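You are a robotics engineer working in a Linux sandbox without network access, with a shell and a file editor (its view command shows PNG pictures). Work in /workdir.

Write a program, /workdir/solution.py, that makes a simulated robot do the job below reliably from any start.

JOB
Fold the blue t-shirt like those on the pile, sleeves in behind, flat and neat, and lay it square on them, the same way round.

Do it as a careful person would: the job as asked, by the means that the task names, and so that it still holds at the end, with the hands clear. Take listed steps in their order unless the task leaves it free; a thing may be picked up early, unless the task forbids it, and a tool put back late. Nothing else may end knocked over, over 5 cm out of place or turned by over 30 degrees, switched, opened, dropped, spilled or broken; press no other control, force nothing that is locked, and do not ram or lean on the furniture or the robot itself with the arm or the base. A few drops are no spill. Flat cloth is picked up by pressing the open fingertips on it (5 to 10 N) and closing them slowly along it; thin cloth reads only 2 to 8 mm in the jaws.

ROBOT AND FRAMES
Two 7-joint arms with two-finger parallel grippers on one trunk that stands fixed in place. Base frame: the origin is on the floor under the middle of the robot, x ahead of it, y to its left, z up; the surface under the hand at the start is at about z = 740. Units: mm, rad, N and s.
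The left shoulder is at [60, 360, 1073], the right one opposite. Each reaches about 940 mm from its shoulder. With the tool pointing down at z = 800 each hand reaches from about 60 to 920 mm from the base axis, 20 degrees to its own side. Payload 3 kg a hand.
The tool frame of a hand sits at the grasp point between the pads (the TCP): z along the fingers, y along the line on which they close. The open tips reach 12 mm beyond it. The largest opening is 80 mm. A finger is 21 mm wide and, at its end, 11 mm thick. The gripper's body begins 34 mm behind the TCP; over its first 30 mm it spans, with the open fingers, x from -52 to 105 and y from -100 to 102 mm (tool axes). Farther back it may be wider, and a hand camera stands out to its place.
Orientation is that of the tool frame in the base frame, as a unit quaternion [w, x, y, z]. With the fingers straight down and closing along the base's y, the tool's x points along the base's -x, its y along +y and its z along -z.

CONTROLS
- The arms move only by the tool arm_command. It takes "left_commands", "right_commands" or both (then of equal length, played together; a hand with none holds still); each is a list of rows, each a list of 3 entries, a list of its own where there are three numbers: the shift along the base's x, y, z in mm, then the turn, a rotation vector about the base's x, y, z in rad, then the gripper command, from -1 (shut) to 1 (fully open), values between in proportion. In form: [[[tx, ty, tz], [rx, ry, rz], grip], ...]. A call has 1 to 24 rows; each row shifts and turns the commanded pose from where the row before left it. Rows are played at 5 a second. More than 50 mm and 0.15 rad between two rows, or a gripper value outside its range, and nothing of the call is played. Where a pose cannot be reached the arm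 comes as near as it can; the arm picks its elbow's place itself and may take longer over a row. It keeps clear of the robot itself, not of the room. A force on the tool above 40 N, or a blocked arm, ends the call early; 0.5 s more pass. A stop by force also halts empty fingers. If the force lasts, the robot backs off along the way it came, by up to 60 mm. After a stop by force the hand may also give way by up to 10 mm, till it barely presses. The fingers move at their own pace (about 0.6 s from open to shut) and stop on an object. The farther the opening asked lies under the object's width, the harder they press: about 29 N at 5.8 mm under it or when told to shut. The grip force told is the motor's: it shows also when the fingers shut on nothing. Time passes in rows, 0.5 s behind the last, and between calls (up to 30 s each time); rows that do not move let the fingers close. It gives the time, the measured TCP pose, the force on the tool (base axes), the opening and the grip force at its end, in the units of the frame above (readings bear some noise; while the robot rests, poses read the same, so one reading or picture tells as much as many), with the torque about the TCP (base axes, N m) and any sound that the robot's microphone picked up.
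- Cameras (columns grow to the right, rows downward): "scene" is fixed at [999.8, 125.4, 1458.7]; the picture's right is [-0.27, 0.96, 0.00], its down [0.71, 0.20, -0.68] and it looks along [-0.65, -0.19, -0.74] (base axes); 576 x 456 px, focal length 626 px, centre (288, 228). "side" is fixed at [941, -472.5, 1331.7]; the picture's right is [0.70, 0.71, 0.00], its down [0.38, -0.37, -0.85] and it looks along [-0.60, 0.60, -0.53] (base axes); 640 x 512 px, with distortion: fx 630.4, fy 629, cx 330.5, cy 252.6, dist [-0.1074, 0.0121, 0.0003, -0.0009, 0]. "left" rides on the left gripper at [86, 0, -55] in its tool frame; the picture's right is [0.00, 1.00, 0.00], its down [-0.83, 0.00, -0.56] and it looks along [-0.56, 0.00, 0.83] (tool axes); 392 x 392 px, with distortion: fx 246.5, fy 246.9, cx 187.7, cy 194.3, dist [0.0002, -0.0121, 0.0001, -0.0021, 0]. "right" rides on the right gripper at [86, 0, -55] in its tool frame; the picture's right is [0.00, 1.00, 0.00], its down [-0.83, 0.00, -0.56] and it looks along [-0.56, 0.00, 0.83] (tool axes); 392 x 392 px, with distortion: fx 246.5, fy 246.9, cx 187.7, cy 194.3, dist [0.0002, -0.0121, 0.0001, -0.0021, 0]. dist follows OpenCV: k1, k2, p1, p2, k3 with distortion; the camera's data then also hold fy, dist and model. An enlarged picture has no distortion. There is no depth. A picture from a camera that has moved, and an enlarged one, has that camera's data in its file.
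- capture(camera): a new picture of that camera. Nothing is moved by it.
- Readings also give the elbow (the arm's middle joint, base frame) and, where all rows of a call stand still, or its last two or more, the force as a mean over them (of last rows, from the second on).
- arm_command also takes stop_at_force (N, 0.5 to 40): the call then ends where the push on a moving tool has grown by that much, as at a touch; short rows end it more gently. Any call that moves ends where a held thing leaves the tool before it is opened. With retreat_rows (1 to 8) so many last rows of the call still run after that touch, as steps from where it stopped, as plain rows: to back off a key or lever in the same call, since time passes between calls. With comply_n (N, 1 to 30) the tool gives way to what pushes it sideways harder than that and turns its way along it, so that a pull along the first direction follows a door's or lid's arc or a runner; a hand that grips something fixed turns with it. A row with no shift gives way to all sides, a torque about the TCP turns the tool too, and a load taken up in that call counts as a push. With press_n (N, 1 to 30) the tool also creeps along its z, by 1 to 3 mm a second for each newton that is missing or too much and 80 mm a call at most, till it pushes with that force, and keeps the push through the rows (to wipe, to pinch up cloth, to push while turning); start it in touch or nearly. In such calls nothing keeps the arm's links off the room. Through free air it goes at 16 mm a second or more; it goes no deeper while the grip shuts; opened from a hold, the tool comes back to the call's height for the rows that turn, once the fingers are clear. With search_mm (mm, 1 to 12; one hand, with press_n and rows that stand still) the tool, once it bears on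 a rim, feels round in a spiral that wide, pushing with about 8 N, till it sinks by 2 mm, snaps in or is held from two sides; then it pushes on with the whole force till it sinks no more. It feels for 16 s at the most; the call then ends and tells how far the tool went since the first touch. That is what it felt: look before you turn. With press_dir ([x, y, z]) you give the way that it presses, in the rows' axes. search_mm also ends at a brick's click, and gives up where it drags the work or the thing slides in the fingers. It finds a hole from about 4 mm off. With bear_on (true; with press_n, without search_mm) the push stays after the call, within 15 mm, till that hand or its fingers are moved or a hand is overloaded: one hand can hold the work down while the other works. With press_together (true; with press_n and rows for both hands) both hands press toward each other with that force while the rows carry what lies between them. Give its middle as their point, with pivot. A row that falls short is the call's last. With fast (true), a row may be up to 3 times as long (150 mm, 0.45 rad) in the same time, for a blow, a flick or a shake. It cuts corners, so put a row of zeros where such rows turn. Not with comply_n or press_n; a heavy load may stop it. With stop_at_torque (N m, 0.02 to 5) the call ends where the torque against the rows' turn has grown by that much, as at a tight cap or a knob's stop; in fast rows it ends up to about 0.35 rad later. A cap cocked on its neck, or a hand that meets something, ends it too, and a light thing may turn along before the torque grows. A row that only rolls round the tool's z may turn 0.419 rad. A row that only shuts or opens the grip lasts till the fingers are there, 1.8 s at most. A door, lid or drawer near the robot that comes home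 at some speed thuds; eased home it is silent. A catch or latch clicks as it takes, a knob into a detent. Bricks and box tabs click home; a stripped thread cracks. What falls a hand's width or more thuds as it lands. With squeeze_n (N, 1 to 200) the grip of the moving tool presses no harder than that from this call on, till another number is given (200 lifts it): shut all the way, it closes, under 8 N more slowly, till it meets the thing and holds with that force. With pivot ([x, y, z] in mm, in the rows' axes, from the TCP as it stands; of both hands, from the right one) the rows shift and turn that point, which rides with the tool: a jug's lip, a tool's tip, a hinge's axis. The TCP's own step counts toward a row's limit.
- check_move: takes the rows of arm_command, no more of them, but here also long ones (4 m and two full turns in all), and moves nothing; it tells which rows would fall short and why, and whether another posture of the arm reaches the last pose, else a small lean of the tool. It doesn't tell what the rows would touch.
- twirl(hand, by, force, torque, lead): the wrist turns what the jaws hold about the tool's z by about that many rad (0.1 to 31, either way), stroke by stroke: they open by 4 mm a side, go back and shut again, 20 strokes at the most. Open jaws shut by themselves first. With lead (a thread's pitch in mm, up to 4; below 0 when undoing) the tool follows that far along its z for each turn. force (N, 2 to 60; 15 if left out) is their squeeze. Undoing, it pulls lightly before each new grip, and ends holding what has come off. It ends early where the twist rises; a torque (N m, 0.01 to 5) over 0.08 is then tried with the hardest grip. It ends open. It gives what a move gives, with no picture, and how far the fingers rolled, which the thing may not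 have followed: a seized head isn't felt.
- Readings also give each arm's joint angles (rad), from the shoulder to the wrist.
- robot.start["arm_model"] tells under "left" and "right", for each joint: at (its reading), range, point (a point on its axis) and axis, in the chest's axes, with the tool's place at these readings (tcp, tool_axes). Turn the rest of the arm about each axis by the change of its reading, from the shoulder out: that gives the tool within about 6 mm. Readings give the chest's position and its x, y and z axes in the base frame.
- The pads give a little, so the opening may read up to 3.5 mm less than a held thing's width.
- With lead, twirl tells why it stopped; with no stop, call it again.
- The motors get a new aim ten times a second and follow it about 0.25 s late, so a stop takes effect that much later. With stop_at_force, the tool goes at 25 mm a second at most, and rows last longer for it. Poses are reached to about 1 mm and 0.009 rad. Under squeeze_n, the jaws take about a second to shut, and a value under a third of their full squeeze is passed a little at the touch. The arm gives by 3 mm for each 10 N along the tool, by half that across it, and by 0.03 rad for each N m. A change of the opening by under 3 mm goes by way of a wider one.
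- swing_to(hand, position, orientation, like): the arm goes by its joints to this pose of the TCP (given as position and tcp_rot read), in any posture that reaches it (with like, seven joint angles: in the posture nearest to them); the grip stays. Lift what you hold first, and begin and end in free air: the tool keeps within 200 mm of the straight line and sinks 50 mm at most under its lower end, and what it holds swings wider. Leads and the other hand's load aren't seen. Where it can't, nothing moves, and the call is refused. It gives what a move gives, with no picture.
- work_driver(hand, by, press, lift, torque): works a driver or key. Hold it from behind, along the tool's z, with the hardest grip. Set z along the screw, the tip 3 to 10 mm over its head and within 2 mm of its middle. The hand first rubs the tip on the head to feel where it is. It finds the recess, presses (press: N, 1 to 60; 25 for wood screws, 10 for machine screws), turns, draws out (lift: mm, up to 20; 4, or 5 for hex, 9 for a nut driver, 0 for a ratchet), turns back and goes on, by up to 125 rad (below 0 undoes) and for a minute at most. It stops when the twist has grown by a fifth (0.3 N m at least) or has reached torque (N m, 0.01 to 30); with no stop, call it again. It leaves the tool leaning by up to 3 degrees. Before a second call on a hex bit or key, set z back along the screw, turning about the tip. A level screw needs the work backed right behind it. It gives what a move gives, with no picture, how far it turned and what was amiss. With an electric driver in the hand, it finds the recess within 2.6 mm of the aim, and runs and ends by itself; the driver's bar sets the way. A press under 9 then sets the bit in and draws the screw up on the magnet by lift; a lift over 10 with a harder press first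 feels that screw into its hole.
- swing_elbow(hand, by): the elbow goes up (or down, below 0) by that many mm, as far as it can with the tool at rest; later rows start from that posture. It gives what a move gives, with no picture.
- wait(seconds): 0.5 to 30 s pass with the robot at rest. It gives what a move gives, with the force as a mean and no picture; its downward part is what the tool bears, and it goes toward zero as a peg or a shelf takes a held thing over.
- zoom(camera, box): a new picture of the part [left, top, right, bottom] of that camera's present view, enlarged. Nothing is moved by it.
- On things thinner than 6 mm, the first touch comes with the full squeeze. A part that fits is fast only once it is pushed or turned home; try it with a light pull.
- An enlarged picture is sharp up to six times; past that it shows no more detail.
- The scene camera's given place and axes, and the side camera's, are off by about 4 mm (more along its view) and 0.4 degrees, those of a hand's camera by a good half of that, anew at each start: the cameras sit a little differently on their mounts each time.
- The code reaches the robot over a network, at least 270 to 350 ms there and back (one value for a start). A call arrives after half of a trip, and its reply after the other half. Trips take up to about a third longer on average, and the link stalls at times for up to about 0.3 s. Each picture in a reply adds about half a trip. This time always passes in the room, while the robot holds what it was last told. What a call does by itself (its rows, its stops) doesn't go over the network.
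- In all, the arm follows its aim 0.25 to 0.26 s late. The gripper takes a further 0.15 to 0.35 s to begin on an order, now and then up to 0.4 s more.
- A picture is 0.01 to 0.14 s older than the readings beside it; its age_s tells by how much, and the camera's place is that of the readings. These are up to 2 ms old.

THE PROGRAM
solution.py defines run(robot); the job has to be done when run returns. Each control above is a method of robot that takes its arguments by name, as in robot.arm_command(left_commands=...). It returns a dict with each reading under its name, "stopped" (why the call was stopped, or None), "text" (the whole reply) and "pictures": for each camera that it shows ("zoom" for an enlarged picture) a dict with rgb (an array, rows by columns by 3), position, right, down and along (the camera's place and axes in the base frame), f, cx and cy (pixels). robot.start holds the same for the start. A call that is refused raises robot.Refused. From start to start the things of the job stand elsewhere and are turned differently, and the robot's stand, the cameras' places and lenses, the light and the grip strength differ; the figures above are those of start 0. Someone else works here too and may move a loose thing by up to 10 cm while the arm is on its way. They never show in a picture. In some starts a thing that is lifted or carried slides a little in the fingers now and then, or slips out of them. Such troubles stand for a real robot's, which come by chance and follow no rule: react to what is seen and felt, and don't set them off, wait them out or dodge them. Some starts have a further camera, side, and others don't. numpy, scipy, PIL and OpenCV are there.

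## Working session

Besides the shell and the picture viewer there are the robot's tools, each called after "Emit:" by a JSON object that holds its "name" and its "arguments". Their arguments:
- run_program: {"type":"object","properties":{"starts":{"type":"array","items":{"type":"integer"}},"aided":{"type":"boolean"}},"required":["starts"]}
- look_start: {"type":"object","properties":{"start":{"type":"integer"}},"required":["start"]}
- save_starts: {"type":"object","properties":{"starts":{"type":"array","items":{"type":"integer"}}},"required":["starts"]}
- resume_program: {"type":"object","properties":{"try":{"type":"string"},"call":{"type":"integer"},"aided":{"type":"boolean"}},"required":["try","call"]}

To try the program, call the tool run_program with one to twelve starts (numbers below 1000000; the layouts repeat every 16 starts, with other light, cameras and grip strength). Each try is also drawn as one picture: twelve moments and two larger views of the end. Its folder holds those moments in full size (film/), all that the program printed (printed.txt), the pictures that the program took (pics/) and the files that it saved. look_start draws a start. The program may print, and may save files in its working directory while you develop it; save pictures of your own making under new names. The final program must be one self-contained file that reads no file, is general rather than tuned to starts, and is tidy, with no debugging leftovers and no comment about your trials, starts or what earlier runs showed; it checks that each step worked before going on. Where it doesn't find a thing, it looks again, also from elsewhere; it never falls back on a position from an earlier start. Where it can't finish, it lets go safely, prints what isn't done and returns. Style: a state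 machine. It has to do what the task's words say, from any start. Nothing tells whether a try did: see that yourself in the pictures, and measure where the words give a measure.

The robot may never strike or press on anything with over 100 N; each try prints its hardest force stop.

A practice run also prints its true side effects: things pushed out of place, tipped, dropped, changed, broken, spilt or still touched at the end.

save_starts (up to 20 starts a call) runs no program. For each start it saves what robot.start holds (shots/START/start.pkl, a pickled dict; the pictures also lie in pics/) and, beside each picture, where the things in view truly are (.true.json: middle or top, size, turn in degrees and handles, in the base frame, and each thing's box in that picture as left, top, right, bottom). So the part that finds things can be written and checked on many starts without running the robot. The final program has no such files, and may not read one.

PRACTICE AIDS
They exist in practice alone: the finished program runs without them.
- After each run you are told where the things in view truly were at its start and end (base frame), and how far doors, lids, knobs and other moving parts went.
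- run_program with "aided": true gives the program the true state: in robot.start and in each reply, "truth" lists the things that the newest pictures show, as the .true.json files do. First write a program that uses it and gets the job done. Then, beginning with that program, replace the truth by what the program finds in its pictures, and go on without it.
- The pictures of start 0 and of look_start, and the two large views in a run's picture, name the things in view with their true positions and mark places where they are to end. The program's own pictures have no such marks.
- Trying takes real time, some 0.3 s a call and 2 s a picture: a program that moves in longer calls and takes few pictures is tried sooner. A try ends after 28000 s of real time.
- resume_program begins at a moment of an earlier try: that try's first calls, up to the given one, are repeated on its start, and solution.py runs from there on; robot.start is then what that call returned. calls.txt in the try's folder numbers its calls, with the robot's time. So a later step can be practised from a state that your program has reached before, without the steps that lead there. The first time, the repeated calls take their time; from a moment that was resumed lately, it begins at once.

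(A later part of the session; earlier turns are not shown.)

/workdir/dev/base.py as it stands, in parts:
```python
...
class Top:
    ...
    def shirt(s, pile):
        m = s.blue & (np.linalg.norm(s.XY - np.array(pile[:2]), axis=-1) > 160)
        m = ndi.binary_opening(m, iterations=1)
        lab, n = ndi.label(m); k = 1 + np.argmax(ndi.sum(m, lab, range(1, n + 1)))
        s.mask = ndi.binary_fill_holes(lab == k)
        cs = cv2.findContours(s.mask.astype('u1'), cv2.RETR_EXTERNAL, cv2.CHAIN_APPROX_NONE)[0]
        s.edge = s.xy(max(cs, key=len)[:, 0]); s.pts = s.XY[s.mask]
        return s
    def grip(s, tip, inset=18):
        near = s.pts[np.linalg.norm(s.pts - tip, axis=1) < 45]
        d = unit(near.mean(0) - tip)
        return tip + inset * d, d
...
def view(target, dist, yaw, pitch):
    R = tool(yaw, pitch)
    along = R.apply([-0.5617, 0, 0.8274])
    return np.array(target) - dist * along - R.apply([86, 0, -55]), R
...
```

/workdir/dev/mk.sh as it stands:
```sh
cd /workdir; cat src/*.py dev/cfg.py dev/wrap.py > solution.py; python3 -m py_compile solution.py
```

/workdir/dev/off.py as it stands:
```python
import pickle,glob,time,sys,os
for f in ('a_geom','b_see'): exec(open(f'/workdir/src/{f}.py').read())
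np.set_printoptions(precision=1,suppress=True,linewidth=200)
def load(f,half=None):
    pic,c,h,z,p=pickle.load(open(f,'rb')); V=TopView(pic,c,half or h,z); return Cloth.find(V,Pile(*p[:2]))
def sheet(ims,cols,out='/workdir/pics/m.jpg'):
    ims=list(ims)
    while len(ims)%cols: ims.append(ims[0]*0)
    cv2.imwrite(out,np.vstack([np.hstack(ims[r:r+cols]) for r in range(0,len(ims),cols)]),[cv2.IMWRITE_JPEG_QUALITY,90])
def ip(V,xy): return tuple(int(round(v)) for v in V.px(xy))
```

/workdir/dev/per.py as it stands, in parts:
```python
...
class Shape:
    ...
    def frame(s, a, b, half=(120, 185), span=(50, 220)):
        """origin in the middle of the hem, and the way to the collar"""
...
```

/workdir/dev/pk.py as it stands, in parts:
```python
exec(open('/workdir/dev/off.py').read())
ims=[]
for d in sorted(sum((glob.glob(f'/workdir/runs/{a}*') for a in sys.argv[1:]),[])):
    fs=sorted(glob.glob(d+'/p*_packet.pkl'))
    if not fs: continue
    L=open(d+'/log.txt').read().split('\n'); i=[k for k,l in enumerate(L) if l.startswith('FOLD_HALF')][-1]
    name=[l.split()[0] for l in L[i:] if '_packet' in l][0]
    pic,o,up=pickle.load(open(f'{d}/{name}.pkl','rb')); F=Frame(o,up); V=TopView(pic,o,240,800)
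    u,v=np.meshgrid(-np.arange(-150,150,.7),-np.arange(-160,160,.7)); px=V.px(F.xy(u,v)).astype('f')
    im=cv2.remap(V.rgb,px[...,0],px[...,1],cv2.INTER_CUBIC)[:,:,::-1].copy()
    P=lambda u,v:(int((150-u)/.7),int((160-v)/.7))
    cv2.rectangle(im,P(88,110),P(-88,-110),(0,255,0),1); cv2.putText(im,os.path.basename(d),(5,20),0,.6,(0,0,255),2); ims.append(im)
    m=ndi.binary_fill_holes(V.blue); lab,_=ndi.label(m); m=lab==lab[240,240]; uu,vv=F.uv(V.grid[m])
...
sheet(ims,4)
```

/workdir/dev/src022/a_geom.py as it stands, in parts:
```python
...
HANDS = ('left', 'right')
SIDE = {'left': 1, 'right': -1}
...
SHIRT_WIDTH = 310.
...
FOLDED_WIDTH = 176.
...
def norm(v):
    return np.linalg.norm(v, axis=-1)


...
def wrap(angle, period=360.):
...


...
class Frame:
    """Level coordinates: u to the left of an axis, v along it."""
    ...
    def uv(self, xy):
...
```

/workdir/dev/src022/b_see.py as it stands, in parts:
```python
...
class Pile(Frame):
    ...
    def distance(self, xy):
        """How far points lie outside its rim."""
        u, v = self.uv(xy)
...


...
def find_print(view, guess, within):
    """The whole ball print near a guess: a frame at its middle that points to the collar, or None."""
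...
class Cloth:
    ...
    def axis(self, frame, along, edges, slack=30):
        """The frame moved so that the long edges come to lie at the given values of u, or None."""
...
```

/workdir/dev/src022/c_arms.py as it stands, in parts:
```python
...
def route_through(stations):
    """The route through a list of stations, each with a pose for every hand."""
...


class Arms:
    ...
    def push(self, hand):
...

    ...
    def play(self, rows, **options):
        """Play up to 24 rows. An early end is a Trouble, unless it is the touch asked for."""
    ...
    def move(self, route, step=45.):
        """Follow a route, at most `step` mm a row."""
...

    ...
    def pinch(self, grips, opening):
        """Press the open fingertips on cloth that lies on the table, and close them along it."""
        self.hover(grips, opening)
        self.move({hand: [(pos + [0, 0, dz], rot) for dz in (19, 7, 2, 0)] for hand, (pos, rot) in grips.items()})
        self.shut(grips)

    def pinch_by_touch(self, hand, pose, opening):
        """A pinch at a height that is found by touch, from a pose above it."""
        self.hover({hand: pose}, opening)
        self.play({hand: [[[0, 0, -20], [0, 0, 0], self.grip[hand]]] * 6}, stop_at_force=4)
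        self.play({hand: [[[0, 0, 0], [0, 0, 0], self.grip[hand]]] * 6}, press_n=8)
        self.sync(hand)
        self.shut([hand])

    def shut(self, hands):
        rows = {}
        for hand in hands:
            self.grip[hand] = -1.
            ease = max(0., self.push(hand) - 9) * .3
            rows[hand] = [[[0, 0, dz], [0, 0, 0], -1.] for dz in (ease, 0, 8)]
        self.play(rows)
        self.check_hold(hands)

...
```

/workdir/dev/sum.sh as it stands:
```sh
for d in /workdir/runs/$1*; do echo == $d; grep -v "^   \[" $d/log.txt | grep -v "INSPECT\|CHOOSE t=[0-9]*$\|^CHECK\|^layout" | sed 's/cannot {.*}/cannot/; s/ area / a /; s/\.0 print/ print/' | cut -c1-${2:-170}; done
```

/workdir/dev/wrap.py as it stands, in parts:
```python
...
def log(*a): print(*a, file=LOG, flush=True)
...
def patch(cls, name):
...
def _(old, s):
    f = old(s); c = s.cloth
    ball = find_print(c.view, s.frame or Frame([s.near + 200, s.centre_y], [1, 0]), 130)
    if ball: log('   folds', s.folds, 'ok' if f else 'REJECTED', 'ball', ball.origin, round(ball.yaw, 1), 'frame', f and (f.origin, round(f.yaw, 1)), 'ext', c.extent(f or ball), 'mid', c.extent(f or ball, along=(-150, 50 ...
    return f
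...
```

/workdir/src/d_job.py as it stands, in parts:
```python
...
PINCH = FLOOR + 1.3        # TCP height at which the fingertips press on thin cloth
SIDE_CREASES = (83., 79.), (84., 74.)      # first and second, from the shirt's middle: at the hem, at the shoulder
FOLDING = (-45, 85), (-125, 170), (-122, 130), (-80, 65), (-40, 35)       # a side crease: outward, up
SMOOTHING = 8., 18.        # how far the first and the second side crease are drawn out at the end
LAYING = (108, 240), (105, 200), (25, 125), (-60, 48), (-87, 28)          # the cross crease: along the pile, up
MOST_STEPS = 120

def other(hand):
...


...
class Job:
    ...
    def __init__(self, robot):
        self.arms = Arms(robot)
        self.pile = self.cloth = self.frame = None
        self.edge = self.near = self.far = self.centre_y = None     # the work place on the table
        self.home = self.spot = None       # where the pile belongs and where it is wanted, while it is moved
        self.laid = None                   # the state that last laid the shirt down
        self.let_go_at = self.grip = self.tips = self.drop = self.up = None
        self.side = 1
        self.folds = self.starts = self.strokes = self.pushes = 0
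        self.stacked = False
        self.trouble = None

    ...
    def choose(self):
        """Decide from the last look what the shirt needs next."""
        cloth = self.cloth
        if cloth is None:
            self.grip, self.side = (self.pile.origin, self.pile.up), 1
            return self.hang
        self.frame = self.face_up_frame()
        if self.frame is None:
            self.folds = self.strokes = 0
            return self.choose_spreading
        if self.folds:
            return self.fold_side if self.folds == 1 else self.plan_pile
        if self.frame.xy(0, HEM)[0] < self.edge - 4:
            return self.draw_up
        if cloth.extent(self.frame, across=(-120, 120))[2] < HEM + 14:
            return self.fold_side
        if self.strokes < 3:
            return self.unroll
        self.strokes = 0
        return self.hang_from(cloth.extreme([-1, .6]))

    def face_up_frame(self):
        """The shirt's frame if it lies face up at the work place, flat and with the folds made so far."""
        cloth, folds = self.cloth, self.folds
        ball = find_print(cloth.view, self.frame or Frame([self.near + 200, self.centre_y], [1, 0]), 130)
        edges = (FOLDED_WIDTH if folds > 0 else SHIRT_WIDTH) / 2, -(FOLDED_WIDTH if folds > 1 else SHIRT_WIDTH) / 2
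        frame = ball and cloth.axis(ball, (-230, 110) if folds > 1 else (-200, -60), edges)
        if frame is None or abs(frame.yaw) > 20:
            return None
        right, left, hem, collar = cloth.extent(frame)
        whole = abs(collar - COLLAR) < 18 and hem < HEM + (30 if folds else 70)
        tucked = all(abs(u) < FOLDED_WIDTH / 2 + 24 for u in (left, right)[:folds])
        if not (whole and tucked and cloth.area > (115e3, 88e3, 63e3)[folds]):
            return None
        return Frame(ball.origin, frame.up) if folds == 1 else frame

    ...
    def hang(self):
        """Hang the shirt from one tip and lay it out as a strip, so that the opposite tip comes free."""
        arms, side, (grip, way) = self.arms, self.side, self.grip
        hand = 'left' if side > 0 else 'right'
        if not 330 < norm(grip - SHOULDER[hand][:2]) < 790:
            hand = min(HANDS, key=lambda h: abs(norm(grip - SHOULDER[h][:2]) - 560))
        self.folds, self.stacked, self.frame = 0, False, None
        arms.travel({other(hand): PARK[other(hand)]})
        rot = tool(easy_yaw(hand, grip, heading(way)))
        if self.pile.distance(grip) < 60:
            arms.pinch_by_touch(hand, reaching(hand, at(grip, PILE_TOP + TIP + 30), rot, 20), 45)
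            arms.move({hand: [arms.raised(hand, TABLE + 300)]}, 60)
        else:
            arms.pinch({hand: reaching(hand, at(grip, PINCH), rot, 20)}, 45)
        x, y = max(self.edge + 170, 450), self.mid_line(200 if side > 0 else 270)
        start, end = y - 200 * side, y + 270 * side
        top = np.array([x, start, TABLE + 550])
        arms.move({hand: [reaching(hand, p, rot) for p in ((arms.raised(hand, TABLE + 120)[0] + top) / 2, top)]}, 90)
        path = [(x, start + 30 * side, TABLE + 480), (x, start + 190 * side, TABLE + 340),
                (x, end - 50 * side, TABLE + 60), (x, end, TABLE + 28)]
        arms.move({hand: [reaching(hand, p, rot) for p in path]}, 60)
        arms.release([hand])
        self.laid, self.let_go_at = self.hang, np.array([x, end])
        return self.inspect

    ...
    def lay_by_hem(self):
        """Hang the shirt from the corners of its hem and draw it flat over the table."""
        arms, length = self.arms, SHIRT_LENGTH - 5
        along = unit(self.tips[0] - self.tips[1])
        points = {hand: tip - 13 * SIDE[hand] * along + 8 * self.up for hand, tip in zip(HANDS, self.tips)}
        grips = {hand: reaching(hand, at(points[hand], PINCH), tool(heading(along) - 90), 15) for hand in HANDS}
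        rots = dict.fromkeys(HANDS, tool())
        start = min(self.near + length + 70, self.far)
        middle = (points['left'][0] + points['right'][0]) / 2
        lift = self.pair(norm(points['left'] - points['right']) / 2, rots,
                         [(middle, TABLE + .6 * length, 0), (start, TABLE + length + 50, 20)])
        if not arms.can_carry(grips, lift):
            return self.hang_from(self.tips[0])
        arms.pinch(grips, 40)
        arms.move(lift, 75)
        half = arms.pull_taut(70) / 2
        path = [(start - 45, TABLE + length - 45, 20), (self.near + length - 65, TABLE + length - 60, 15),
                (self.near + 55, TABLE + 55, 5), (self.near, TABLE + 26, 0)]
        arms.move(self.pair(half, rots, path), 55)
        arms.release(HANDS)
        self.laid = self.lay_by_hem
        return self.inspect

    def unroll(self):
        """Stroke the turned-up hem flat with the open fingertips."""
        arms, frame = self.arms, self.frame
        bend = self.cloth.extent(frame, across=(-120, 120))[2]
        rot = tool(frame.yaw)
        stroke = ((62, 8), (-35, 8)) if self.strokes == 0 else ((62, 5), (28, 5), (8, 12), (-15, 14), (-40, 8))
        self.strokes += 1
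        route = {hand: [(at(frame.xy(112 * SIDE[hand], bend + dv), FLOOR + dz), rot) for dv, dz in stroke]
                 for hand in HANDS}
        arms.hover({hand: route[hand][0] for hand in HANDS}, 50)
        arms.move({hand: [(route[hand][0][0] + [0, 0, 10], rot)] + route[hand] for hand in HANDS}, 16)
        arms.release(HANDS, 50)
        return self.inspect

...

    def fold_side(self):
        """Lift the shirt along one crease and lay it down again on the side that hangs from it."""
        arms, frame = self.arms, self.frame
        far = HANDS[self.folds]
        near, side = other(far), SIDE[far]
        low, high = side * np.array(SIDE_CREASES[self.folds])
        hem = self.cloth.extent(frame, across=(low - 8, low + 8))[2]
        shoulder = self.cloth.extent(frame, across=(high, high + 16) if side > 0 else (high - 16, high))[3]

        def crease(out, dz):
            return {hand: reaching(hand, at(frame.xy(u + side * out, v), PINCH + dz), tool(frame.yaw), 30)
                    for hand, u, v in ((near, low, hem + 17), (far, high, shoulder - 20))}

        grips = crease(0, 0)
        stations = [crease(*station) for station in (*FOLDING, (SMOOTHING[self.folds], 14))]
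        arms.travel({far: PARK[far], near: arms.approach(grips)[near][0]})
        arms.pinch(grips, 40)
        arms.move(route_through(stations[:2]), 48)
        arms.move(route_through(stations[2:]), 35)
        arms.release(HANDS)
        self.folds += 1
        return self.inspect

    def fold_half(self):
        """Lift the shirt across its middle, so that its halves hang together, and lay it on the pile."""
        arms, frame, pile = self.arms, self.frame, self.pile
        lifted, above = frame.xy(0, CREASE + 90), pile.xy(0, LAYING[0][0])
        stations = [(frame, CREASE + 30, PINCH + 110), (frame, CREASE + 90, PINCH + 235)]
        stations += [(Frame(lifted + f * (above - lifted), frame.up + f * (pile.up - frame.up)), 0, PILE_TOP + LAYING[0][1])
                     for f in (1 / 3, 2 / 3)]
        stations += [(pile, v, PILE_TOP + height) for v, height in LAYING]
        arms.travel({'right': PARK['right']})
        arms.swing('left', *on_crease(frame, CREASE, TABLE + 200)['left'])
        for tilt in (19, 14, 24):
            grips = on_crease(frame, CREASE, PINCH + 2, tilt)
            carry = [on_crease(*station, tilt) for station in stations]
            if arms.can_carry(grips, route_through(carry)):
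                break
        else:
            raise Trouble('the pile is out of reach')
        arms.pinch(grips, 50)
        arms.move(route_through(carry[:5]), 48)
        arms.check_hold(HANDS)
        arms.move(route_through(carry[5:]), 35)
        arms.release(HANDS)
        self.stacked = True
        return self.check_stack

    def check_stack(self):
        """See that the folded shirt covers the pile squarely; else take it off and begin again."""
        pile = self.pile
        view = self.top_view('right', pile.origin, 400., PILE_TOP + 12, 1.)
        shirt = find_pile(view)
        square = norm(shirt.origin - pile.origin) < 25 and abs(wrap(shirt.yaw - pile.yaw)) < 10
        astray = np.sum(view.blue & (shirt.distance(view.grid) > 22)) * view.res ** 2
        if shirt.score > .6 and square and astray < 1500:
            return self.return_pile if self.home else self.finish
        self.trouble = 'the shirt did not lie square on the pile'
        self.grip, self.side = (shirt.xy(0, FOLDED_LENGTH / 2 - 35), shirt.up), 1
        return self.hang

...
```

```bash
cd /workdir; python3 - <<'E'
def edit(p, pairs):
    s=open(p).read()
    for a,b in pairs:
        assert s.count(a)==1,(a,s.count(a)); s=s.replace(a,b)
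    open(p,'w').write(s)
edit('src/c_arms.py',[("""in (19, 7, 2, 0)] for hand, (pos, rot) in grips.items()})
        self.shut(grips)
""","""in (19, 7, 2, 0)] for hand, (pos, rot) in grips.items()})
        for _ in range(3):
            gaps = {hand: self.reading[hand + '_position'][2] - pos[2] for hand, (pos, _) in grips.items()}
            rows = {hand: [[[0, 0, -min(gap - .5, 7.)], [0, 0, 0], self.grip[hand]]]
                    for hand, gap in gaps.items() if gap > 2.2 and self.push(hand) < 2}
            if not rows:
                break
            self.play(rows)
        self.shut(grips)
"""),
("ease = max(0., self.push(hand) - 9) * .3","ease = max(0., self.push(hand) - 7) * .3"),
])
edit('src/d_job.py',[
("SIDE_CREASES = (83., 79.), (84., 74.) ","SIDE_CREASES = (81., 78.), (81., 76.) "),
("SMOOTHING = 8., 18.        #","SMOOTHING = 22., 40.       #"),
("""        self.side = 1
        self.folds = self.starts = self.strokes = self.pushes = 0
""","""        self.side = 1
        self.folded = []                   # the sides that are folded in: 1 the left, -1 the right
        self.starts = self.strokes = self.pushes = self.lays = 0
"""),
("""            self.folds = self.strokes = 0
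            return self.choose_spreading
        if self.folds:
            return self.fold_side if self.folds == 1 else self.plan_pile
""","""            self.folded, self.strokes = [], 0
            return self.choose_spreading
        if self.folded:
            return self.fold_side if len(self.folded) == 1 else self.plan_pile
"""),
("cloth, folds = self.cloth, self.folds","cloth, folds = self.cloth, len(self.folded)"),
("""        edges = (FOLDED_WIDTH if folds > 0 else SHIRT_WIDTH) / 2, -(FOLDED_WIDTH if folds > 1 else SHIRT_WIDTH) / 2
""","""        edges = [side * (FOLDED_WIDTH if side in self.folded else SHIRT_WIDTH) / 2 for side in (1, -1)]
"""),
("""all(abs(u) < FOLDED_WIDTH / 2 + 24 for u in (left, right)[:folds])""","""all(max(side * left, side * right) < FOLDED_WIDTH / 2 + 24 for side in self.folded)"""),
("self.folds, self.stacked, self.frame = 0, False, None","self.folded, self.stacked, self.frame = [], False, None"),
("""        arms, frame = self.arms, self.frame
        far = HANDS[self.folds]
        near, side = other(far), SIDE[far]
        low, high = side * np.array(SIDE_CREASES[self.folds])
""","""        arms, frame, folds = self.arms, self.frame, len(self.folded)
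        side = -self.folded[0] if folds else self.rumpled_side()
        far, near = HANDS[::side]
        low, high = side * np.array(SIDE_CREASES[folds])
"""),
("""    def fold_side(self):
""","""    def rumpled_side(self):
        \"\"\"The side to fold first: a sleeve that lies turned in is then wrapped in the other side.\"\"\"
        across, _ = self.frame.uv(self.cloth.points)
        left, right = (np.clip(side * across - SHIRT_WIDTH / 2, 0, None).sum() for side in (1, -1))
        return -1 if right < .7 * left else 1

    def fold_side(self):
"""),
("(SMOOTHING[self.folds], 14)","(SMOOTHING[folds], 14)"),
("""        arms.pinch(grips, 40)
        arms.move(route_through(stations[:2]), 48)""","""        arms.pinch(grips, 38)
        arms.move(route_through(stations[:2]), 48)"""),
("self.folds += 1","self.folded.append(side)"),
("""        self.stacked = True
        return self.check_stack
""","""        self.stacked = True
        self.lays += 1
        return self.check_stack
"""),
("""        square = norm(shirt.origin - pile.origin) < 25 and abs(wrap(shirt.yaw - pile.yaw)) < 10
        astray = np.sum(view.blue & (shirt.distance(view.grid) > 22)) * view.res ** 2
        if shirt.score > .6 and square and astray < 1500:
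""","""        shift, turn, spill = NEAT if self.lays < 3 else PASSABLE
        square = norm(shirt.origin - pile.origin) < shift and abs(wrap(shirt.yaw - pile.yaw)) < turn
        astray = np.sum(view.blue & (shirt.distance(view.grid) > 22)) * view.res ** 2
        if shirt.score > .6 and square and astray < spill:
"""),
("MOST_STEPS = 120","""NEAT, PASSABLE = (18, 8, 80), (25, 10, 1000)       # on the pile: shift, turn and area of cloth that sticks out
MOST_STEPS = 160"""),
])
edit('dev/wrap.py',[("log('   folds', s.folds,","log('   folds', len(s.folded),")])
E
grep -n "folds\b" dev/mock.py dev/wrap.py | head; cat > dev/t21.py <<'E'
exec(open('/workdir/dev/off.py').read())
for d in sorted(glob.glob('/workdir/runs/02[23]*')):
    L=open(d+'/log.txt').read().split('\n')
    k=[k for k,l in enumerate(L) if l.strip().startswith('folds 0 ok')][-1]
    name=[x.split()[0] for x in L[:k] if '_look' in x][-1]; C=load(f'{d}/{name}.pkl')
    B=C.axis(find_print(C.view,Frame(C.middle+[55,0],[1,0]),130),(-200,-60),(155,-155)); a,_=B.uv(C.points)
    print(d[-12:],[round(np.clip(s*a-155,0,None).sum()/1e3) for s in (1,-1)])
E
python3 dev/t21.py
```

```text
dev/wrap.py:67:    if ball: log('   folds', len(s.folded), 'ok' if f else 'REJECTED', 'ball', ball.origin, round(ball.yaw, 1), 'frame', f and (f.origin, round(f.yaw, 1)), 'ext', c.extent(f or ball), 'mid', c.extent(f or ball, along=(-150, 50))[:2])
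s/022_start0 [175, 219]
/022_start12 [37, 221]
/022_start15 [308, 133]
s/022_start2 [189, 200]
/023_start21 [86, 8]
/023_start22 [240, 92]
/023_start24 [247, 122]
/023_start25 [256, 212]
/023_start26 [247, 240]
/023_start27 [235, 176]
/023_start29 [135, 244]
/023_start30 [56, 251]
```

```bash
cd /workdir; cat > dev/cfg.py <<'E'


STATES = 'survey inspect choose hang spread lay_by_hem unroll draw_up fold_side plan_pile fetch_pile return_pile fold_half check_stack'.split()
LIMIT = (800, 7000)
FAIL_ONCE = False
FORCE_SIDE = 0
VARIANTS = {3: dict(SMOOTHING=(16., 32.)), 4: dict(SMOOTHING=(16., 32.)), 15: dict(FORCE_SIDE=-1), 7: dict(FORCE_SIDE=-1)}
E
cat >> dev/wrap.py <<'E'

@patch(Job, 'rumpled_side')
def _(old, s):
    r = old(s); log('   first side', r, FORCE_SIDE); return FORCE_SIDE or r
E
sh dev/mk.sh; timeout 500 python3 dev/mock.py up 2>&1 | tail -12
```

```text
   pile [ 523.4 -526.7] 8.2 0.78 true []
FETCH_PILE t=145
   pile [ 523.4 -526.7] 8.2 0.78 true []
FETCH_PILE t=157
   pile [ 523.4 -526.7] 8.2 0.78 true []
FETCH_PILE t=168
FOLD_HALF t=168
   SWING left [562.   63.5 940. ] 169.30000000000004 [ 0.3  0.1  0.1  1.9 -0.   1.1  0.4] None
CHECK_STACK t=184
   p08_packet score 0.7 off [-9.2 -4.9] -0.1 astray 0
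RETURN_PILE t=188
```

Emit:
{"name": "run_program", "arguments": {"starts": [47,39,37,38,33,35,36,44], "aided": true}}

```text
start 47: the program ran to its end; ended at 335 s after 141 calls; force stops 0; side effects: none; picture: runs/024_start47/film.png
truly, at the start (base frame, mm): blue t-shirt middle [563.0, 96.0, 762.0]; folded blue t-shirt middle [538.0, -277.0, 771.0], turned -101.0 degrees; folded blue t-shirt middle [548.0, -280.0, 750.0], turned -103.0 degrees
truly, at the end (base frame, mm): blue t-shirt middle [530.0, -282.0, 798.0]; folded blue t-shirt middle [538.0, -277.0, 771.0], turned -101.0 degrees; folded blue t-shirt middle [548.0, -280.0, 750.0], turned -103.0 degrees

start 39: the program ran to its end; ended at 255 s after 119 calls; force stops 0; side effects: none; picture: runs/024_start39/film.png
truly, at the start (base frame, mm): blue t-shirt middle [519.0, 36.0, 762.0]; folded blue t-shirt middle [420.0, -482.0, 771.0], turned -99.0 degrees; folded blue t-shirt middle [430.0, -485.0, 750.0], turned -102.0 degrees
truly, at the end (base frame, mm): blue t-shirt middle [416.0, -478.0, 798.0]; folded blue t-shirt middle [420.0, -478.0, 771.0], turned -101.0 degrees; folded blue t-shirt middle [430.0, -486.0, 750.0], turned -102.0 degrees

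start 37: the program ran to its end; ended at 258 s after 111 calls; force stops 0; side effects: none; picture: runs/024_start37/film.png
truly, at the start (base frame, mm): blue t-shirt middle [613.0, 49.0, 762.0]; folded blue t-shirt middle [557.0, -387.0, 771.0], turned -66.0 degrees; folded blue t-shirt middle [565.0, -380.0, 750.0], turned -69.0 degrees
truly, at the end (base frame, mm): blue t-shirt middle [554.0, -391.0, 796.0]; folded blue t-shirt middle [557.0, -387.0, 771.0], turned -66.0 degrees; folded blue t-shirt middle [564.0, -381.0, 750.0], turned -69.0 degrees

start 38: the program ran to its end; ended at 450 s after 202 calls; force stops 0; side effects: none; picture: runs/024_start38/film.png
truly, at the start (base frame, mm): blue t-shirt middle [545.0, -2.0, 762.0]; folded blue t-shirt middle [531.0, -309.0, 771.0], turned -101.0 degrees; folded blue t-shirt middle [540.0, -311.0, 750.0], turned -103.0 degrees; grey returns bin middle [990.0, 320.0, 787.0], turned -2.0 degrees
truly, at the end (base frame, mm): blue t-shirt middle [521.0, -311.0, 795.0]; folded blue t-shirt middle [528.0, -309.0, 771.0], turned -101.0 degrees; folded blue t-shirt middle [538.0, -311.0, 750.0], turned -103.0 degrees

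start 33: the program ran to its end; ended at 374 s after 175 calls; force stops 0; side effects: none; picture: runs/024_start33/film.png
truly, at the start (base frame, mm): blue t-shirt middle [641.0, -51.0, 762.0]; folded blue t-shirt middle [528.0, -537.0, 771.0], turned -82.0 degrees; folded blue t-shirt middle [539.0, -526.0, 750.0], turned -84.0 degrees
truly, at the end (base frame, mm): blue t-shirt middle [528.0, -543.0, 798.0]; folded blue t-shirt middle [533.0, -537.0, 771.0], turned -84.0 degrees; folded blue t-shirt middle [545.0, -531.0, 750.0], turned -85.0 degrees

start 35: the program ran to its end; ended at 722 s after 437 calls; force stops 0; side effects: none; picture: runs/024_start35/film.png
truly, at the start (base frame, mm): blue t-shirt middle [477.0, -76.0, 762.0]; folded blue t-shirt middle [442.0, -407.0, 771.0], turned -95.0 degrees; folded blue t-shirt middle [452.0, -409.0, 750.0], turned -97.0 degrees; grey returns bin middle [940.0, 270.0, 787.0], turned -2.0 degrees
truly, at the end (base frame, mm): blue t-shirt middle [458.0, -13.0, 748.0]; folded blue t-shirt middle [442.0, -407.0, 771.0], turned -95.0 degrees; folded blue t-shirt middle [452.0, -409.0, 750.0], turned -97.0 degrees
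Not done: the shirt is not folded and on the pile. Last trouble: the pile is out of reach.

start 36: the program ran to its end; ended at 252 s after 112 calls; force stops 0; side effects: none; picture: runs/024_start36/film.png
truly, at the start (base frame, mm): blue t-shirt middle [582.0, -12.0, 762.0]; folded blue t-shirt middle [650.0, -462.0, 771.0], turned -79.0 degrees
truly, at the end (base frame, mm): blue t-shirt middle [649.0, -469.0, 797.0]; folded blue t-shirt middle [651.0, -464.0, 771.0], turned -82.0 degrees; folded blue t-shirt middle [663.0, -456.0, 750.0], turned -83.0 degrees

start 44: the program ran to its end; ended at 313 s after 141 calls; force stops 0; side effects: none; picture: runs/024_start44/film.png
truly, at the start (base frame, mm): blue t-shirt middle [602.0, -151.0, 762.0]; folded blue t-shirt middle [642.0, -536.0, 771.0], turned -88.0 degrees; folded blue t-shirt middle [652.0, -531.0, 750.0], turned -90.0 degrees
truly, at the end (base frame, mm): blue t-shirt middle [642.0, -536.0, 797.0]; folded blue t-shirt middle [643.0, -535.0, 771.0], turned -90.0 degrees; folded blue t-shirt middle [654.0, -533.0, 750.0], turned -91.0 degrees
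```

```bash
cd /workdir; sh dev/sum.sh 024 150 | grep -v "   pile \|SWING\|REJECTED\|_look" | awk '/^==/{n=0} {n++; if(n<60) print}' ; python3 dev/pk.py 024
```

```text
== /workdir/runs/024_start33
SURVEY t=0
CHOOSE t=10 318.38846552297014 428.38846552297014 904.3884655229701 0.0 [ 522.4 -536.4] 9.338520952368585
HANG t=10
HANG t=35
SPREAD t=62
HANG t=84
SPREAD t=104
HANG t=126
SPREAD t=147
SPREAD t=169
LAY_BY_HEM t=190
   folds 0 ok ball [625.5  -7.9] -0.4 frame (array([625.5, -12.4]), np.float64(-3.1)) ext [-221.   194.4 -226.1  148.3] mid [-211.3  195.1]
UNROLL t=216
   folds 0 ok ball [618.5 -12.1] -1.8 frame (array([618.5, -15.2]), np.float64(-4.3)) ext [-221.4  194.9 -268.6  147. ] mid [-213.4  195.8]
FOLD_SIDE t=228
   first side 1 0
   folds 1 ok ball [625.8  22.8] -0.6 frame (array([625.8,  22.8]), np.float64(-3.7)) ext [-230.    78.9 -271.6  148.8] mid [-222.4   77.2]
FOLD_SIDE t=255
   folds 2 ok ball [620.7 -18.5] -0.8 frame (array([620.6, -19.6]), np.float64(-2.5)) ext [ -84.4   83.  -272.6  150.6] mid [-82.2  82.7]
PLAN_PILE t=280
FETCH_PILE t=284
FETCH_PILE t=303
FOLD_HALF t=303
   p14_packet score 0.75 off [-3.3  8.7] -3.3 astray 0
RETURN_PILE t=336
   p15_packet score 0.76 off [-11.1   6. ] -5.4 astray 0
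RETURN_PILE t=349
   p16_packet score 0.76 off [-8.9  2.1] -4.6 astray 0
RETURN_PILE t=365
== /workdir/runs/024_start35
SURVEY t=0
CHOOSE t=12 218.78007926563362 370 810.7800792656336 0.0 [ 438.8 -402.3] -4.629055182208211
HANG t=12
SPREAD t=33
SPREAD t=59
LAY_BY_HEM t=82
   folds 0 ok ball [580.3 -20.9] -2.7 frame (array([580.6, -15.1]), np.float64(-3.0)) ext [-221.9  224.5 -232.4  152.2] mid [-215.7  216.9]
UNROLL t=107
   folds 0 ok ball [527.6 -12. ] -1.7 frame (array([527.7,  -8.1]), np.float64(-2.6)) ext [-230.2  228.2 -242.1  153.8] mid [-220.1  220.7]
UNROLL t=120
   folds 0 ok ball [500.   -3.6] 0.9 frame (array([500. ,  -1.7]), np.float64(-0.7)) ext [-231.4  227.8 -266.7  153.9] mid [-220.5  222.4]
FOLD_SIDE t=138
   first side 1 0
   folds 1 ok ball [504.6  25.4] 0.4 frame (array([504.6,  25.4]), np.float64(-0.4)) ext [-234.3   87.1 -272.7  151.8] mid [-226.4   85.8]
FOLD_SIDE t=166
   folds 2 ok ball [506.  -19.3] 0.4 frame (array([505.9,  -9.5]), np.float64(-0.4)) ext [ -85.1   85.7 -277.8  153. ] mid [-82.7  83.1]
PLAN_PILE t=191
FOLD_HALF t=195
   cannot left hand would fall short: row 7, 8, 9, 10, 11, 12 (row 7: joint 1 at its end (1 is at the shoulder); short by 73.0 mm and 0.0 rad; another
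   cannot left hand would fall short: row 7, 8, 9, 10, 11, 12 (row 7: joint 1 at its end (1 is at the shoulder); short by 88.0 mm and 0.017 rad; anoth
   cannot left hand would fall short: row 7, 8, 9, 10, 11, 12 (row 7: joint 1 at its end (1 is at the shoulder); short by 59.0 mm and 0.0 rad; another
TROUBLE the pile is out of reach
   folds 2 ok ball [505.6 -19.5] 0.5 frame (array([505.5,  -9.7]), np.float64(-0.3)) ext [ -84.9   85.7 -277.9  153.1] mid [-82.6  83.2]
PLAN_PILE t=209
FOLD_HALF t=214
   cannot left hand would fall short: row 7, 8, 9, 10, 11, 12 (row 7: joint 1 at its end (1 is at the shoulder); short by 74.0 mm and 0.0 rad; another
   cannot left hand would fall short: row 7, 8, 9, 10, 11, 12 (row 7: joint 1 at its end (1 is at the shoulder); short by 88.0 mm and 0.0 rad; another
   cannot left hand would fall short: row 7, 8, 9, 10, 11, 12 (row 7: joint 1 at its end (1 is at the shoulder); short by 59.0 mm and 0.0 rad; another
TROUBLE the pile is out of reach
   folds 2 ok ball [505.9 -19.3] 0.4 frame (array([505.8,  -9.6]), np.float64(-0.4)) ext [ -85.    85.7 -277.8  153. ] mid [-82.6  83.2]
PLAN_PILE t=229
FOLD_HALF t=233
   cannot left hand would fall short: row 7, 8, 9, 10, 11, 12 (row 7: joint 1 at its end (1 is at the shoulder); short by 74.0 mm and 0.0 rad; another
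   cannot left hand would fall short: row 7, 8, 9, 10, 11, 12 (row 7: joint 1 at its end (1 is at the shoulder); short by 88.0 mm and 0.0 rad; another
   cannot left hand would fall short: row 7, 8, 9, 10, 11, 12 (row 7: joint 1 at its end (1 is at the shoulder); short by 59.0 mm and 0.0 rad; another
TROUBLE the pile is out of reach
   folds 2 ok ball [505.1 -19.5] 0.5 frame (array([505. ,  -9.7]), np.float64(-0.4)) ext [ -84.9   85.7 -277.7  153.8] mid [-82.6  83.3]
PLAN_PILE t=249
FOLD_HALF t=254
   cannot left hand would fall short: row 7, 8, 9, 10, 11, 12 (row 7: joint 1 at its end (1 is at the shoulder); short by 74.0 mm and 0.0 rad; another
   cannot left hand would fall short: row 7, 8, 9, 10, 11, 12 (row 7: joint 1 at its end (1 is at the shoulder); short by 90.0 mm and 0.0 rad; another
   cannot left hand would fall short: row 7, 8, 9, 10, 11, 12 (row 7: joint 1 at its end (1 is at the shoulder); short by 61.0 mm and 0.0 rad; another
TROUBLE the pile is out of reach
   folds 2 ok ball [505.9 -19. ] 0.5 frame (array([505.8,  -9.3]), np.float64(-0.4)) ext [ -85.    85.7 -277.8  153. ] mid [-82.5  83.2]
PLAN_PILE t=270
FOLD_HALF t=275
   cannot left hand would fall short: row 7, 8, 9, 10, 11, 12 (row 7: joint 1 at its end (1 is at the shoulder); short by 73.0 mm and 0.0 rad; another
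   cannot left hand would fall short: row 7, 8, 9, 10, 11, 12 (row 7: joint 1 at its end (1 is at the shoulder); short by 88.0 mm and 0.017 rad; anoth
   cannot left hand would fall short: row 7, 8, 9, 10, 11, 12 (row 7: joint 1 at its end (1 is at the shoulder); short by 58.0 mm and 0.0 rad; another
TROUBLE the pile is out of reach
   folds 2 ok ball [504.9 -19.2] 0.5 frame (array([504.9,  -9.4]), np.float64(-0.4)) ext [ -84.7   85.6 -277.8  153.8] mid [-82.7  83.1]
PLAN_PILE t=289
FOLD_HALF t=293
   cannot left hand would fall short: row 7, 8, 9, 10, 11, 12 (row 7: joint 1 at its end (1 is at the shoulder); short by 74.0 mm and 0.0 rad; another
   cannot left hand would fall short: row 7, 8, 9, 10, 11, 12 (row 7: joint 1 at its end (1 is at the shoulder); short by 90.0 mm and 0.0 rad; another
   cannot left hand would fall short: row 7, 8, 9, 10, 11, 12 (row 7: joint 1 at its end (1 is at the shoulder); short by 60.0 mm and 0.0 rad; another
TROUBLE the pile is out of reach
   folds 2 ok ball [505.8 -19.6] 0.5 frame (array([505.7,  -9.8]), np.float64(-0.4)) ext [ -84.9   85.7 -277.8  153. ] mid [-82.5  82.9]
== /workdir/runs/024_start36
SURVEY t=0
CHOOSE t=11 319.7372147493754 429.7372147493754 907.7372147493754 0.0 [ 647.7 -459.6] 11.282010072496288
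HANG t=11
HANG t=30
SPREAD t=56
LAY_BY_HEM t=81
   folds 0 ok ball [642.8  18.9] 2.0 frame (array([642.9,  15.6]), np.float64(2.2)) ext [-227.8  226.9 -231.7  152.4] mid [-219.6  219.4]
UNROLL t=108
   folds 0 ok ball [642.4  19.3] 2.2 frame (array([642.6,  15.3]), np.float64(1.7)) ext [-225.6  227.1 -269.2  152.3] mid [-217.1  221.7]
FOLD_SIDE t=121
   first side 1 0
   folds 1 ok ball [644.7  46.8] -0.5 frame (array([644.7,  46.8]), np.float64(1.2)) ext [-235.2   81.8 -273.5  151.1] mid [-229.8   80. ]
FOLD_SIDE t=144
   folds 2 ok ball [643.4  11. ] 1.0 frame (array([643.3,  16.9]), np.float64(2.4)) ext [ -91.    95.5 -270.   152.7] mid [-90.9  90.4]
PLAN_PILE t=168
FETCH_PILE t=173
FETCH_PILE t=192
FOLD_HALF t=192
   p09_packet score 0.75 off [-4.9 11. ] 1.6 astray 0
RETURN_PILE t=223
   p10_packet score 0.75 off [-10.7   9. ] -0.7 astray 0
RETURN_PILE t=242
== /workdir/runs/024_start37
SURVEY t=0
CHOOSE t=12 313.9965889519798 423.9965889519798 903.9965889519798 32.97774201993525 [ 554.  -387.6] 24.594364678999714
HANG t=12
HANG t=36
SPREAD t=60
SPREAD t=85
LAY_BY_HEM t=112
   folds 0 ok ball [618.3  32.8] 3.4 frame (array([618.1,  35.7]), np.float64(1.7)) ext [-200.   212.7 -222.7  153.3] mid [-179.4  208.5]
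UNROLL t=138
   folds 0 ok ball [617.7  32.6] 3.4 frame (array([617.5,  35.6]), np.float64(1.7)) ext [-199.2  211.3 -269.6  153.1] mid [-179.8  208.1]
FOLD_SIDE t=153
   first side -1 0
   folds 1 ok ball [619.2  -6.8] 2.7 frame (array([619.2,  -6.8]), np.float64(2.0)) ext [ -76.1  234.  -270.6  152. ] mid [-74.4 229.3]
FOLD_SIDE t=177
   folds 2 ok ball [620.7  37.3] -0.6 frame (array([620.8,  47.3]), np.float64(1.1)) ext [ -77.8   78.2 -274.7  151.3] mid [-77.8  77.1]
PLAN_PILE t=208
FOLD_HALF t=212
   p10_packet score 0.73 off [-5.1  8.8] 0.4 astray 0
== /workdir/runs/024_start38
SURVEY t=0
CHOOSE t=10 265.79463065245193 375.79463065245193 857.7946306524519 91.50564333265217 [ 523.8 -310.6] -10.9210304247072
HANG t=10
SPREAD t=34
SPREAD t=57
LAY_BY_HEM t=79
   folds 0 ok ball [585.1  82.2] 1.6 frame (array([585. ,  86.5]), np.float64(1.3)) ext [-232.2  230.  -234.6  156.6] mid [-222.8  223.3]
UNROLL t=102
   folds 0 ok ball [506.2  94.9] 6.3 frame (array([505.9,  98.1]), np.float64(5.3)) ext [-234.9  229.5 -232.8  159.8] mid [-222.   219.7]
DRAW_UP t=116
   folds 0 ok ball [563.2  97.9] 4.2 frame (array([562.7, 103.9]), np.float64(4.6)) ext [-225.9  221.4 -235.1  154.5] mid [-214.6  212.6]
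UNROLL t=133
TROUBLE a pose was out of reach
   folds 0 ok ball [533.  104.5] 7.9 frame (array([532.3, 110. ]), np.float64(7.9)) ext [-232.2  224.  -261.9  158.5] mid [-219.   212.3]
FOLD_SIDE t=157
   first side 1 0
   folds 1 ok ball [532.6 142.7] 8.8 frame (array([532.6, 142.7]), np.float64(7.1)) ext [-232.4   84.9 -267.6  156.4] mid [-218.    82.2]
FOLD_SIDE t=183
   folds 2 ok ball [538.2  99.7] 7.1 frame (array([537.4, 105.7]), np.float64(8.4)) ext [ -91.7   89.  -268.6  156. ] mid [-88.1  88.4]
PLAN_PILE t=208
FOLD_HALF t=213
   cannot left hand would fall short: row 7, 8, 9, 10, 11, 12 (row 7: joint 1 at its end (1 is at the shoulder); short by 11.0 mm and 0.0 rad; another
   cannot left hand would fall short: row 7, 8, 9, 10, 11, 12 (row 7: joint 1 at its end (1 is at the shoulder); short by 26.0 mm and 0.017 rad; anoth
   p11_packet score 0.73 off [-9.4  5.5] -5.4 astray 378
HANG t=240
SPREAD t=271
LAY_BY_HEM t=301
   folds 0 ok ball [582.  106.4] -1.3 frame (array([581.9, 102.5]), np.float64(1.5)) ext [-199.6  216.8 -235.2  161.2] mid [-188.6  206.8]
UNROLL t=335
   folds 0 ok ball [580.5 105.9] -1.3 frame (array([580.4, 102.8]), np.float64(1.8)) ext [-199.7  215.4 -269.4  161.2] mid [-189.5  205. ]
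FOLD_SIDE t=353
   first side -1 0
   folds 1 ok ball [584.5  65. ] -2.6 frame (array([584.5,  65. ]), np.float64(0.3)) ext [ -86.9  219.7 -272.7  158.6] mid [-84.4 210.8]
FOLD_SIDE t=377
   folds 2 ok ball [584.8 113.2] -3.9 frame (array([584.6, 111.6]), np.float64(-0.2)) ext [ -85.1   86.5 -273.2  159.8] mid [-84.1  83.2]
PLAN_PILE t=400
FOLD_HALF t=404
   p18_packet score 0.75 off [-4.5  8.8] -0.5 astray 0
== /workdir/runs/024_start39
SURVEY t=0
CHOOSE t=10 211.62381964835998 370 805.62381964836 0.0 [ 417.6 -477.8] -8.198014320435895
HANG t=10
SPREAD t=36
SPREAD t=58
LAY_BY_HEM t=84
   folds 0 ok ball [570.4  -4.6] 0.1 frame (array([570.4,  -1.1]), np.float64(-1.0)) ext [-195.2  233.4 -233.5  155.2] mid [-182.2  226.1]
UNROLL t=106
   folds 0 ok ball [567.7  -4.2] 0.6 frame (array([567.7,   0.4]), np.float64(0.1)) ext [-197.4  229.6 -274.2  154.9] mid [-185.3  220.7]
FOLD_SIDE t=121
   first side -1 -1
   folds 1 ok ball [571.3 -42. ] 0.6 frame (array([571.3, -42. ]), np.float64(1.2)) ext [ -78.7  235.2 -274.9  153. ] mid [-76.7 222.4]
FOLD_SIDE t=146
   folds 2 ok ball [573.6   4.1] 0.6 frame (array([573.5,  12.1]), np.float64(1.7)) ext [ -75.9   76.9 -278.2  155.6] mid [-76.4  74. ]
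PLAN_PILE t=176
FETCH_PILE t=181
FETCH_PILE t=200
FOLD_HALF t=200
   p09_packet score 0.73 off [-1.7  7.5] 4.5 astray 0
RETURN_PILE t=229
   p10_packet score 0.74 off [0.7 6.6] 1.6 astray 0
RETURN_PILE t=243
== /workdir/runs/024_start44
SURVEY t=0
CHOOSE t=11 313.9170605131733 423.9170605131733 901.9170605131733 0.0 [ 639.9 -530.9] 2.795965718196685
HANG t=11
SPREAD t=38
HANG t=68
SPREAD t=92
LAY_BY_HEM t=114
   folds 0 ok ball [611.7  -4.6] 1.8 frame (array([611.7,  -2.6]), np.float64(2.3)) ext [-234.   194.2 -216.4  154.6] mid [-229.1  192.4]
UNROLL t=135
   folds 0 ok ball [611.   -4.7] 1.9 frame (array([611. ,  -4.2]), np.float64(1.7)) ext [-230.3  195.8 -266.9  154.2] mid [-224.1  194.5]
FOLD_SIDE t=151
   first side 1 0
   folds 1 ok ball [615.1  34. ] 0.7 frame (array([615.1,  34. ]), np.float64(0.7)) ext [-236.8   82.4 -271.1  151. ] mid [-228.8   81.9]
FOLD_SIDE t=180
   folds 2 ok ball [614.  -19.6] 3.4 frame (array([613.6, -12.1]), np.float64(1.3)) ext [ -89.7   89.2 -271.7  153.3] mid [-87.7  89. ]
PLAN_PILE t=209
FETCH_PILE t=213
FETCH_PILE t=235
FOLD_HALF t=235
   p10_packet score 0.69 off [ 1.5 11.3] -0.2 astray 21
RETURN_PILE t=267
   p11_packet score 0.75 off [-1.4  6.7] -1.3 astray 0
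RETURN_PILE t=281
   p12_packet score 0.74 off [-3.9  1. ] -1.0 astray 0
RETURN_PILE t=302
== /workdir/runs/024_start47
SURVEY t=0
CHOOSE t=12 316.46538489507884 426.46538489507884 888.7199507418973 128.0062769274373 [ 534.5 -274. ] -10.848842154755513
HANG t=12
SPREAD t=37
SPREAD t=65
LAY_BY_HEM t=91
HANG t=114
SPREAD t=137
SPREAD t=165
LAY_BY_HEM t=191
   folds 0 ok ball [634.1 122.3] 2.4 frame (array([633.9, 128.9]), np.float64(1.2)) ext [-187.3  223.7 -229.   151.7] mid [-191.   220.6]
UNROLL t=217
   folds 0 ok ball [628.3 120.1] 1.1 frame (array([628.2, 127. ]), np.float64(0.2)) ext [-187.7  225.2 -268.1  150.6] mid [-191.7  221.3]
FOLD_SIDE t=229
   first side -1 -1
   folds 1 ok ball [630.7  94.2] -0.5 frame (array([630.7,  94.2]), np.float64(-1.0)) ext [ -78.3  234.2 -262.6  148.1] mid [-78.5 234.8]
FOLD_SIDE t=256
   folds 2 ok ball [632.6 141. ] 1.9 frame (array([632.5, 143.5]), np.float64(-0.9)) ext [ -79.9   81.5 -265.9  152.5] mid [-80.5  78.6]
PLAN_PILE t=283
FOLD_HALF t=287
   p13_packet score 0.72 off [-2.8  6.6] 3.6 astray 0
024_start33 u [-100.6   90.8] v [-101.4  109.6] area 36861
024_start36 u [-94.5  89. ] v [-98.  105.5] area 35112
024_start37 u [-97.7  90.5] v [-101.5  109.7] area 35597
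024_start38 u [-104.5   93.9] v [-102.8  116.4] area 37928
024_start39 u [-89.9  94.1] v [-103.7  110. ] area 34627
024_start44 u [-92.7 108.8] v [-99.  113.7] area 38694
024_start47 u [-103.4   93.8] v [-104.6  104.6] area 36332
```

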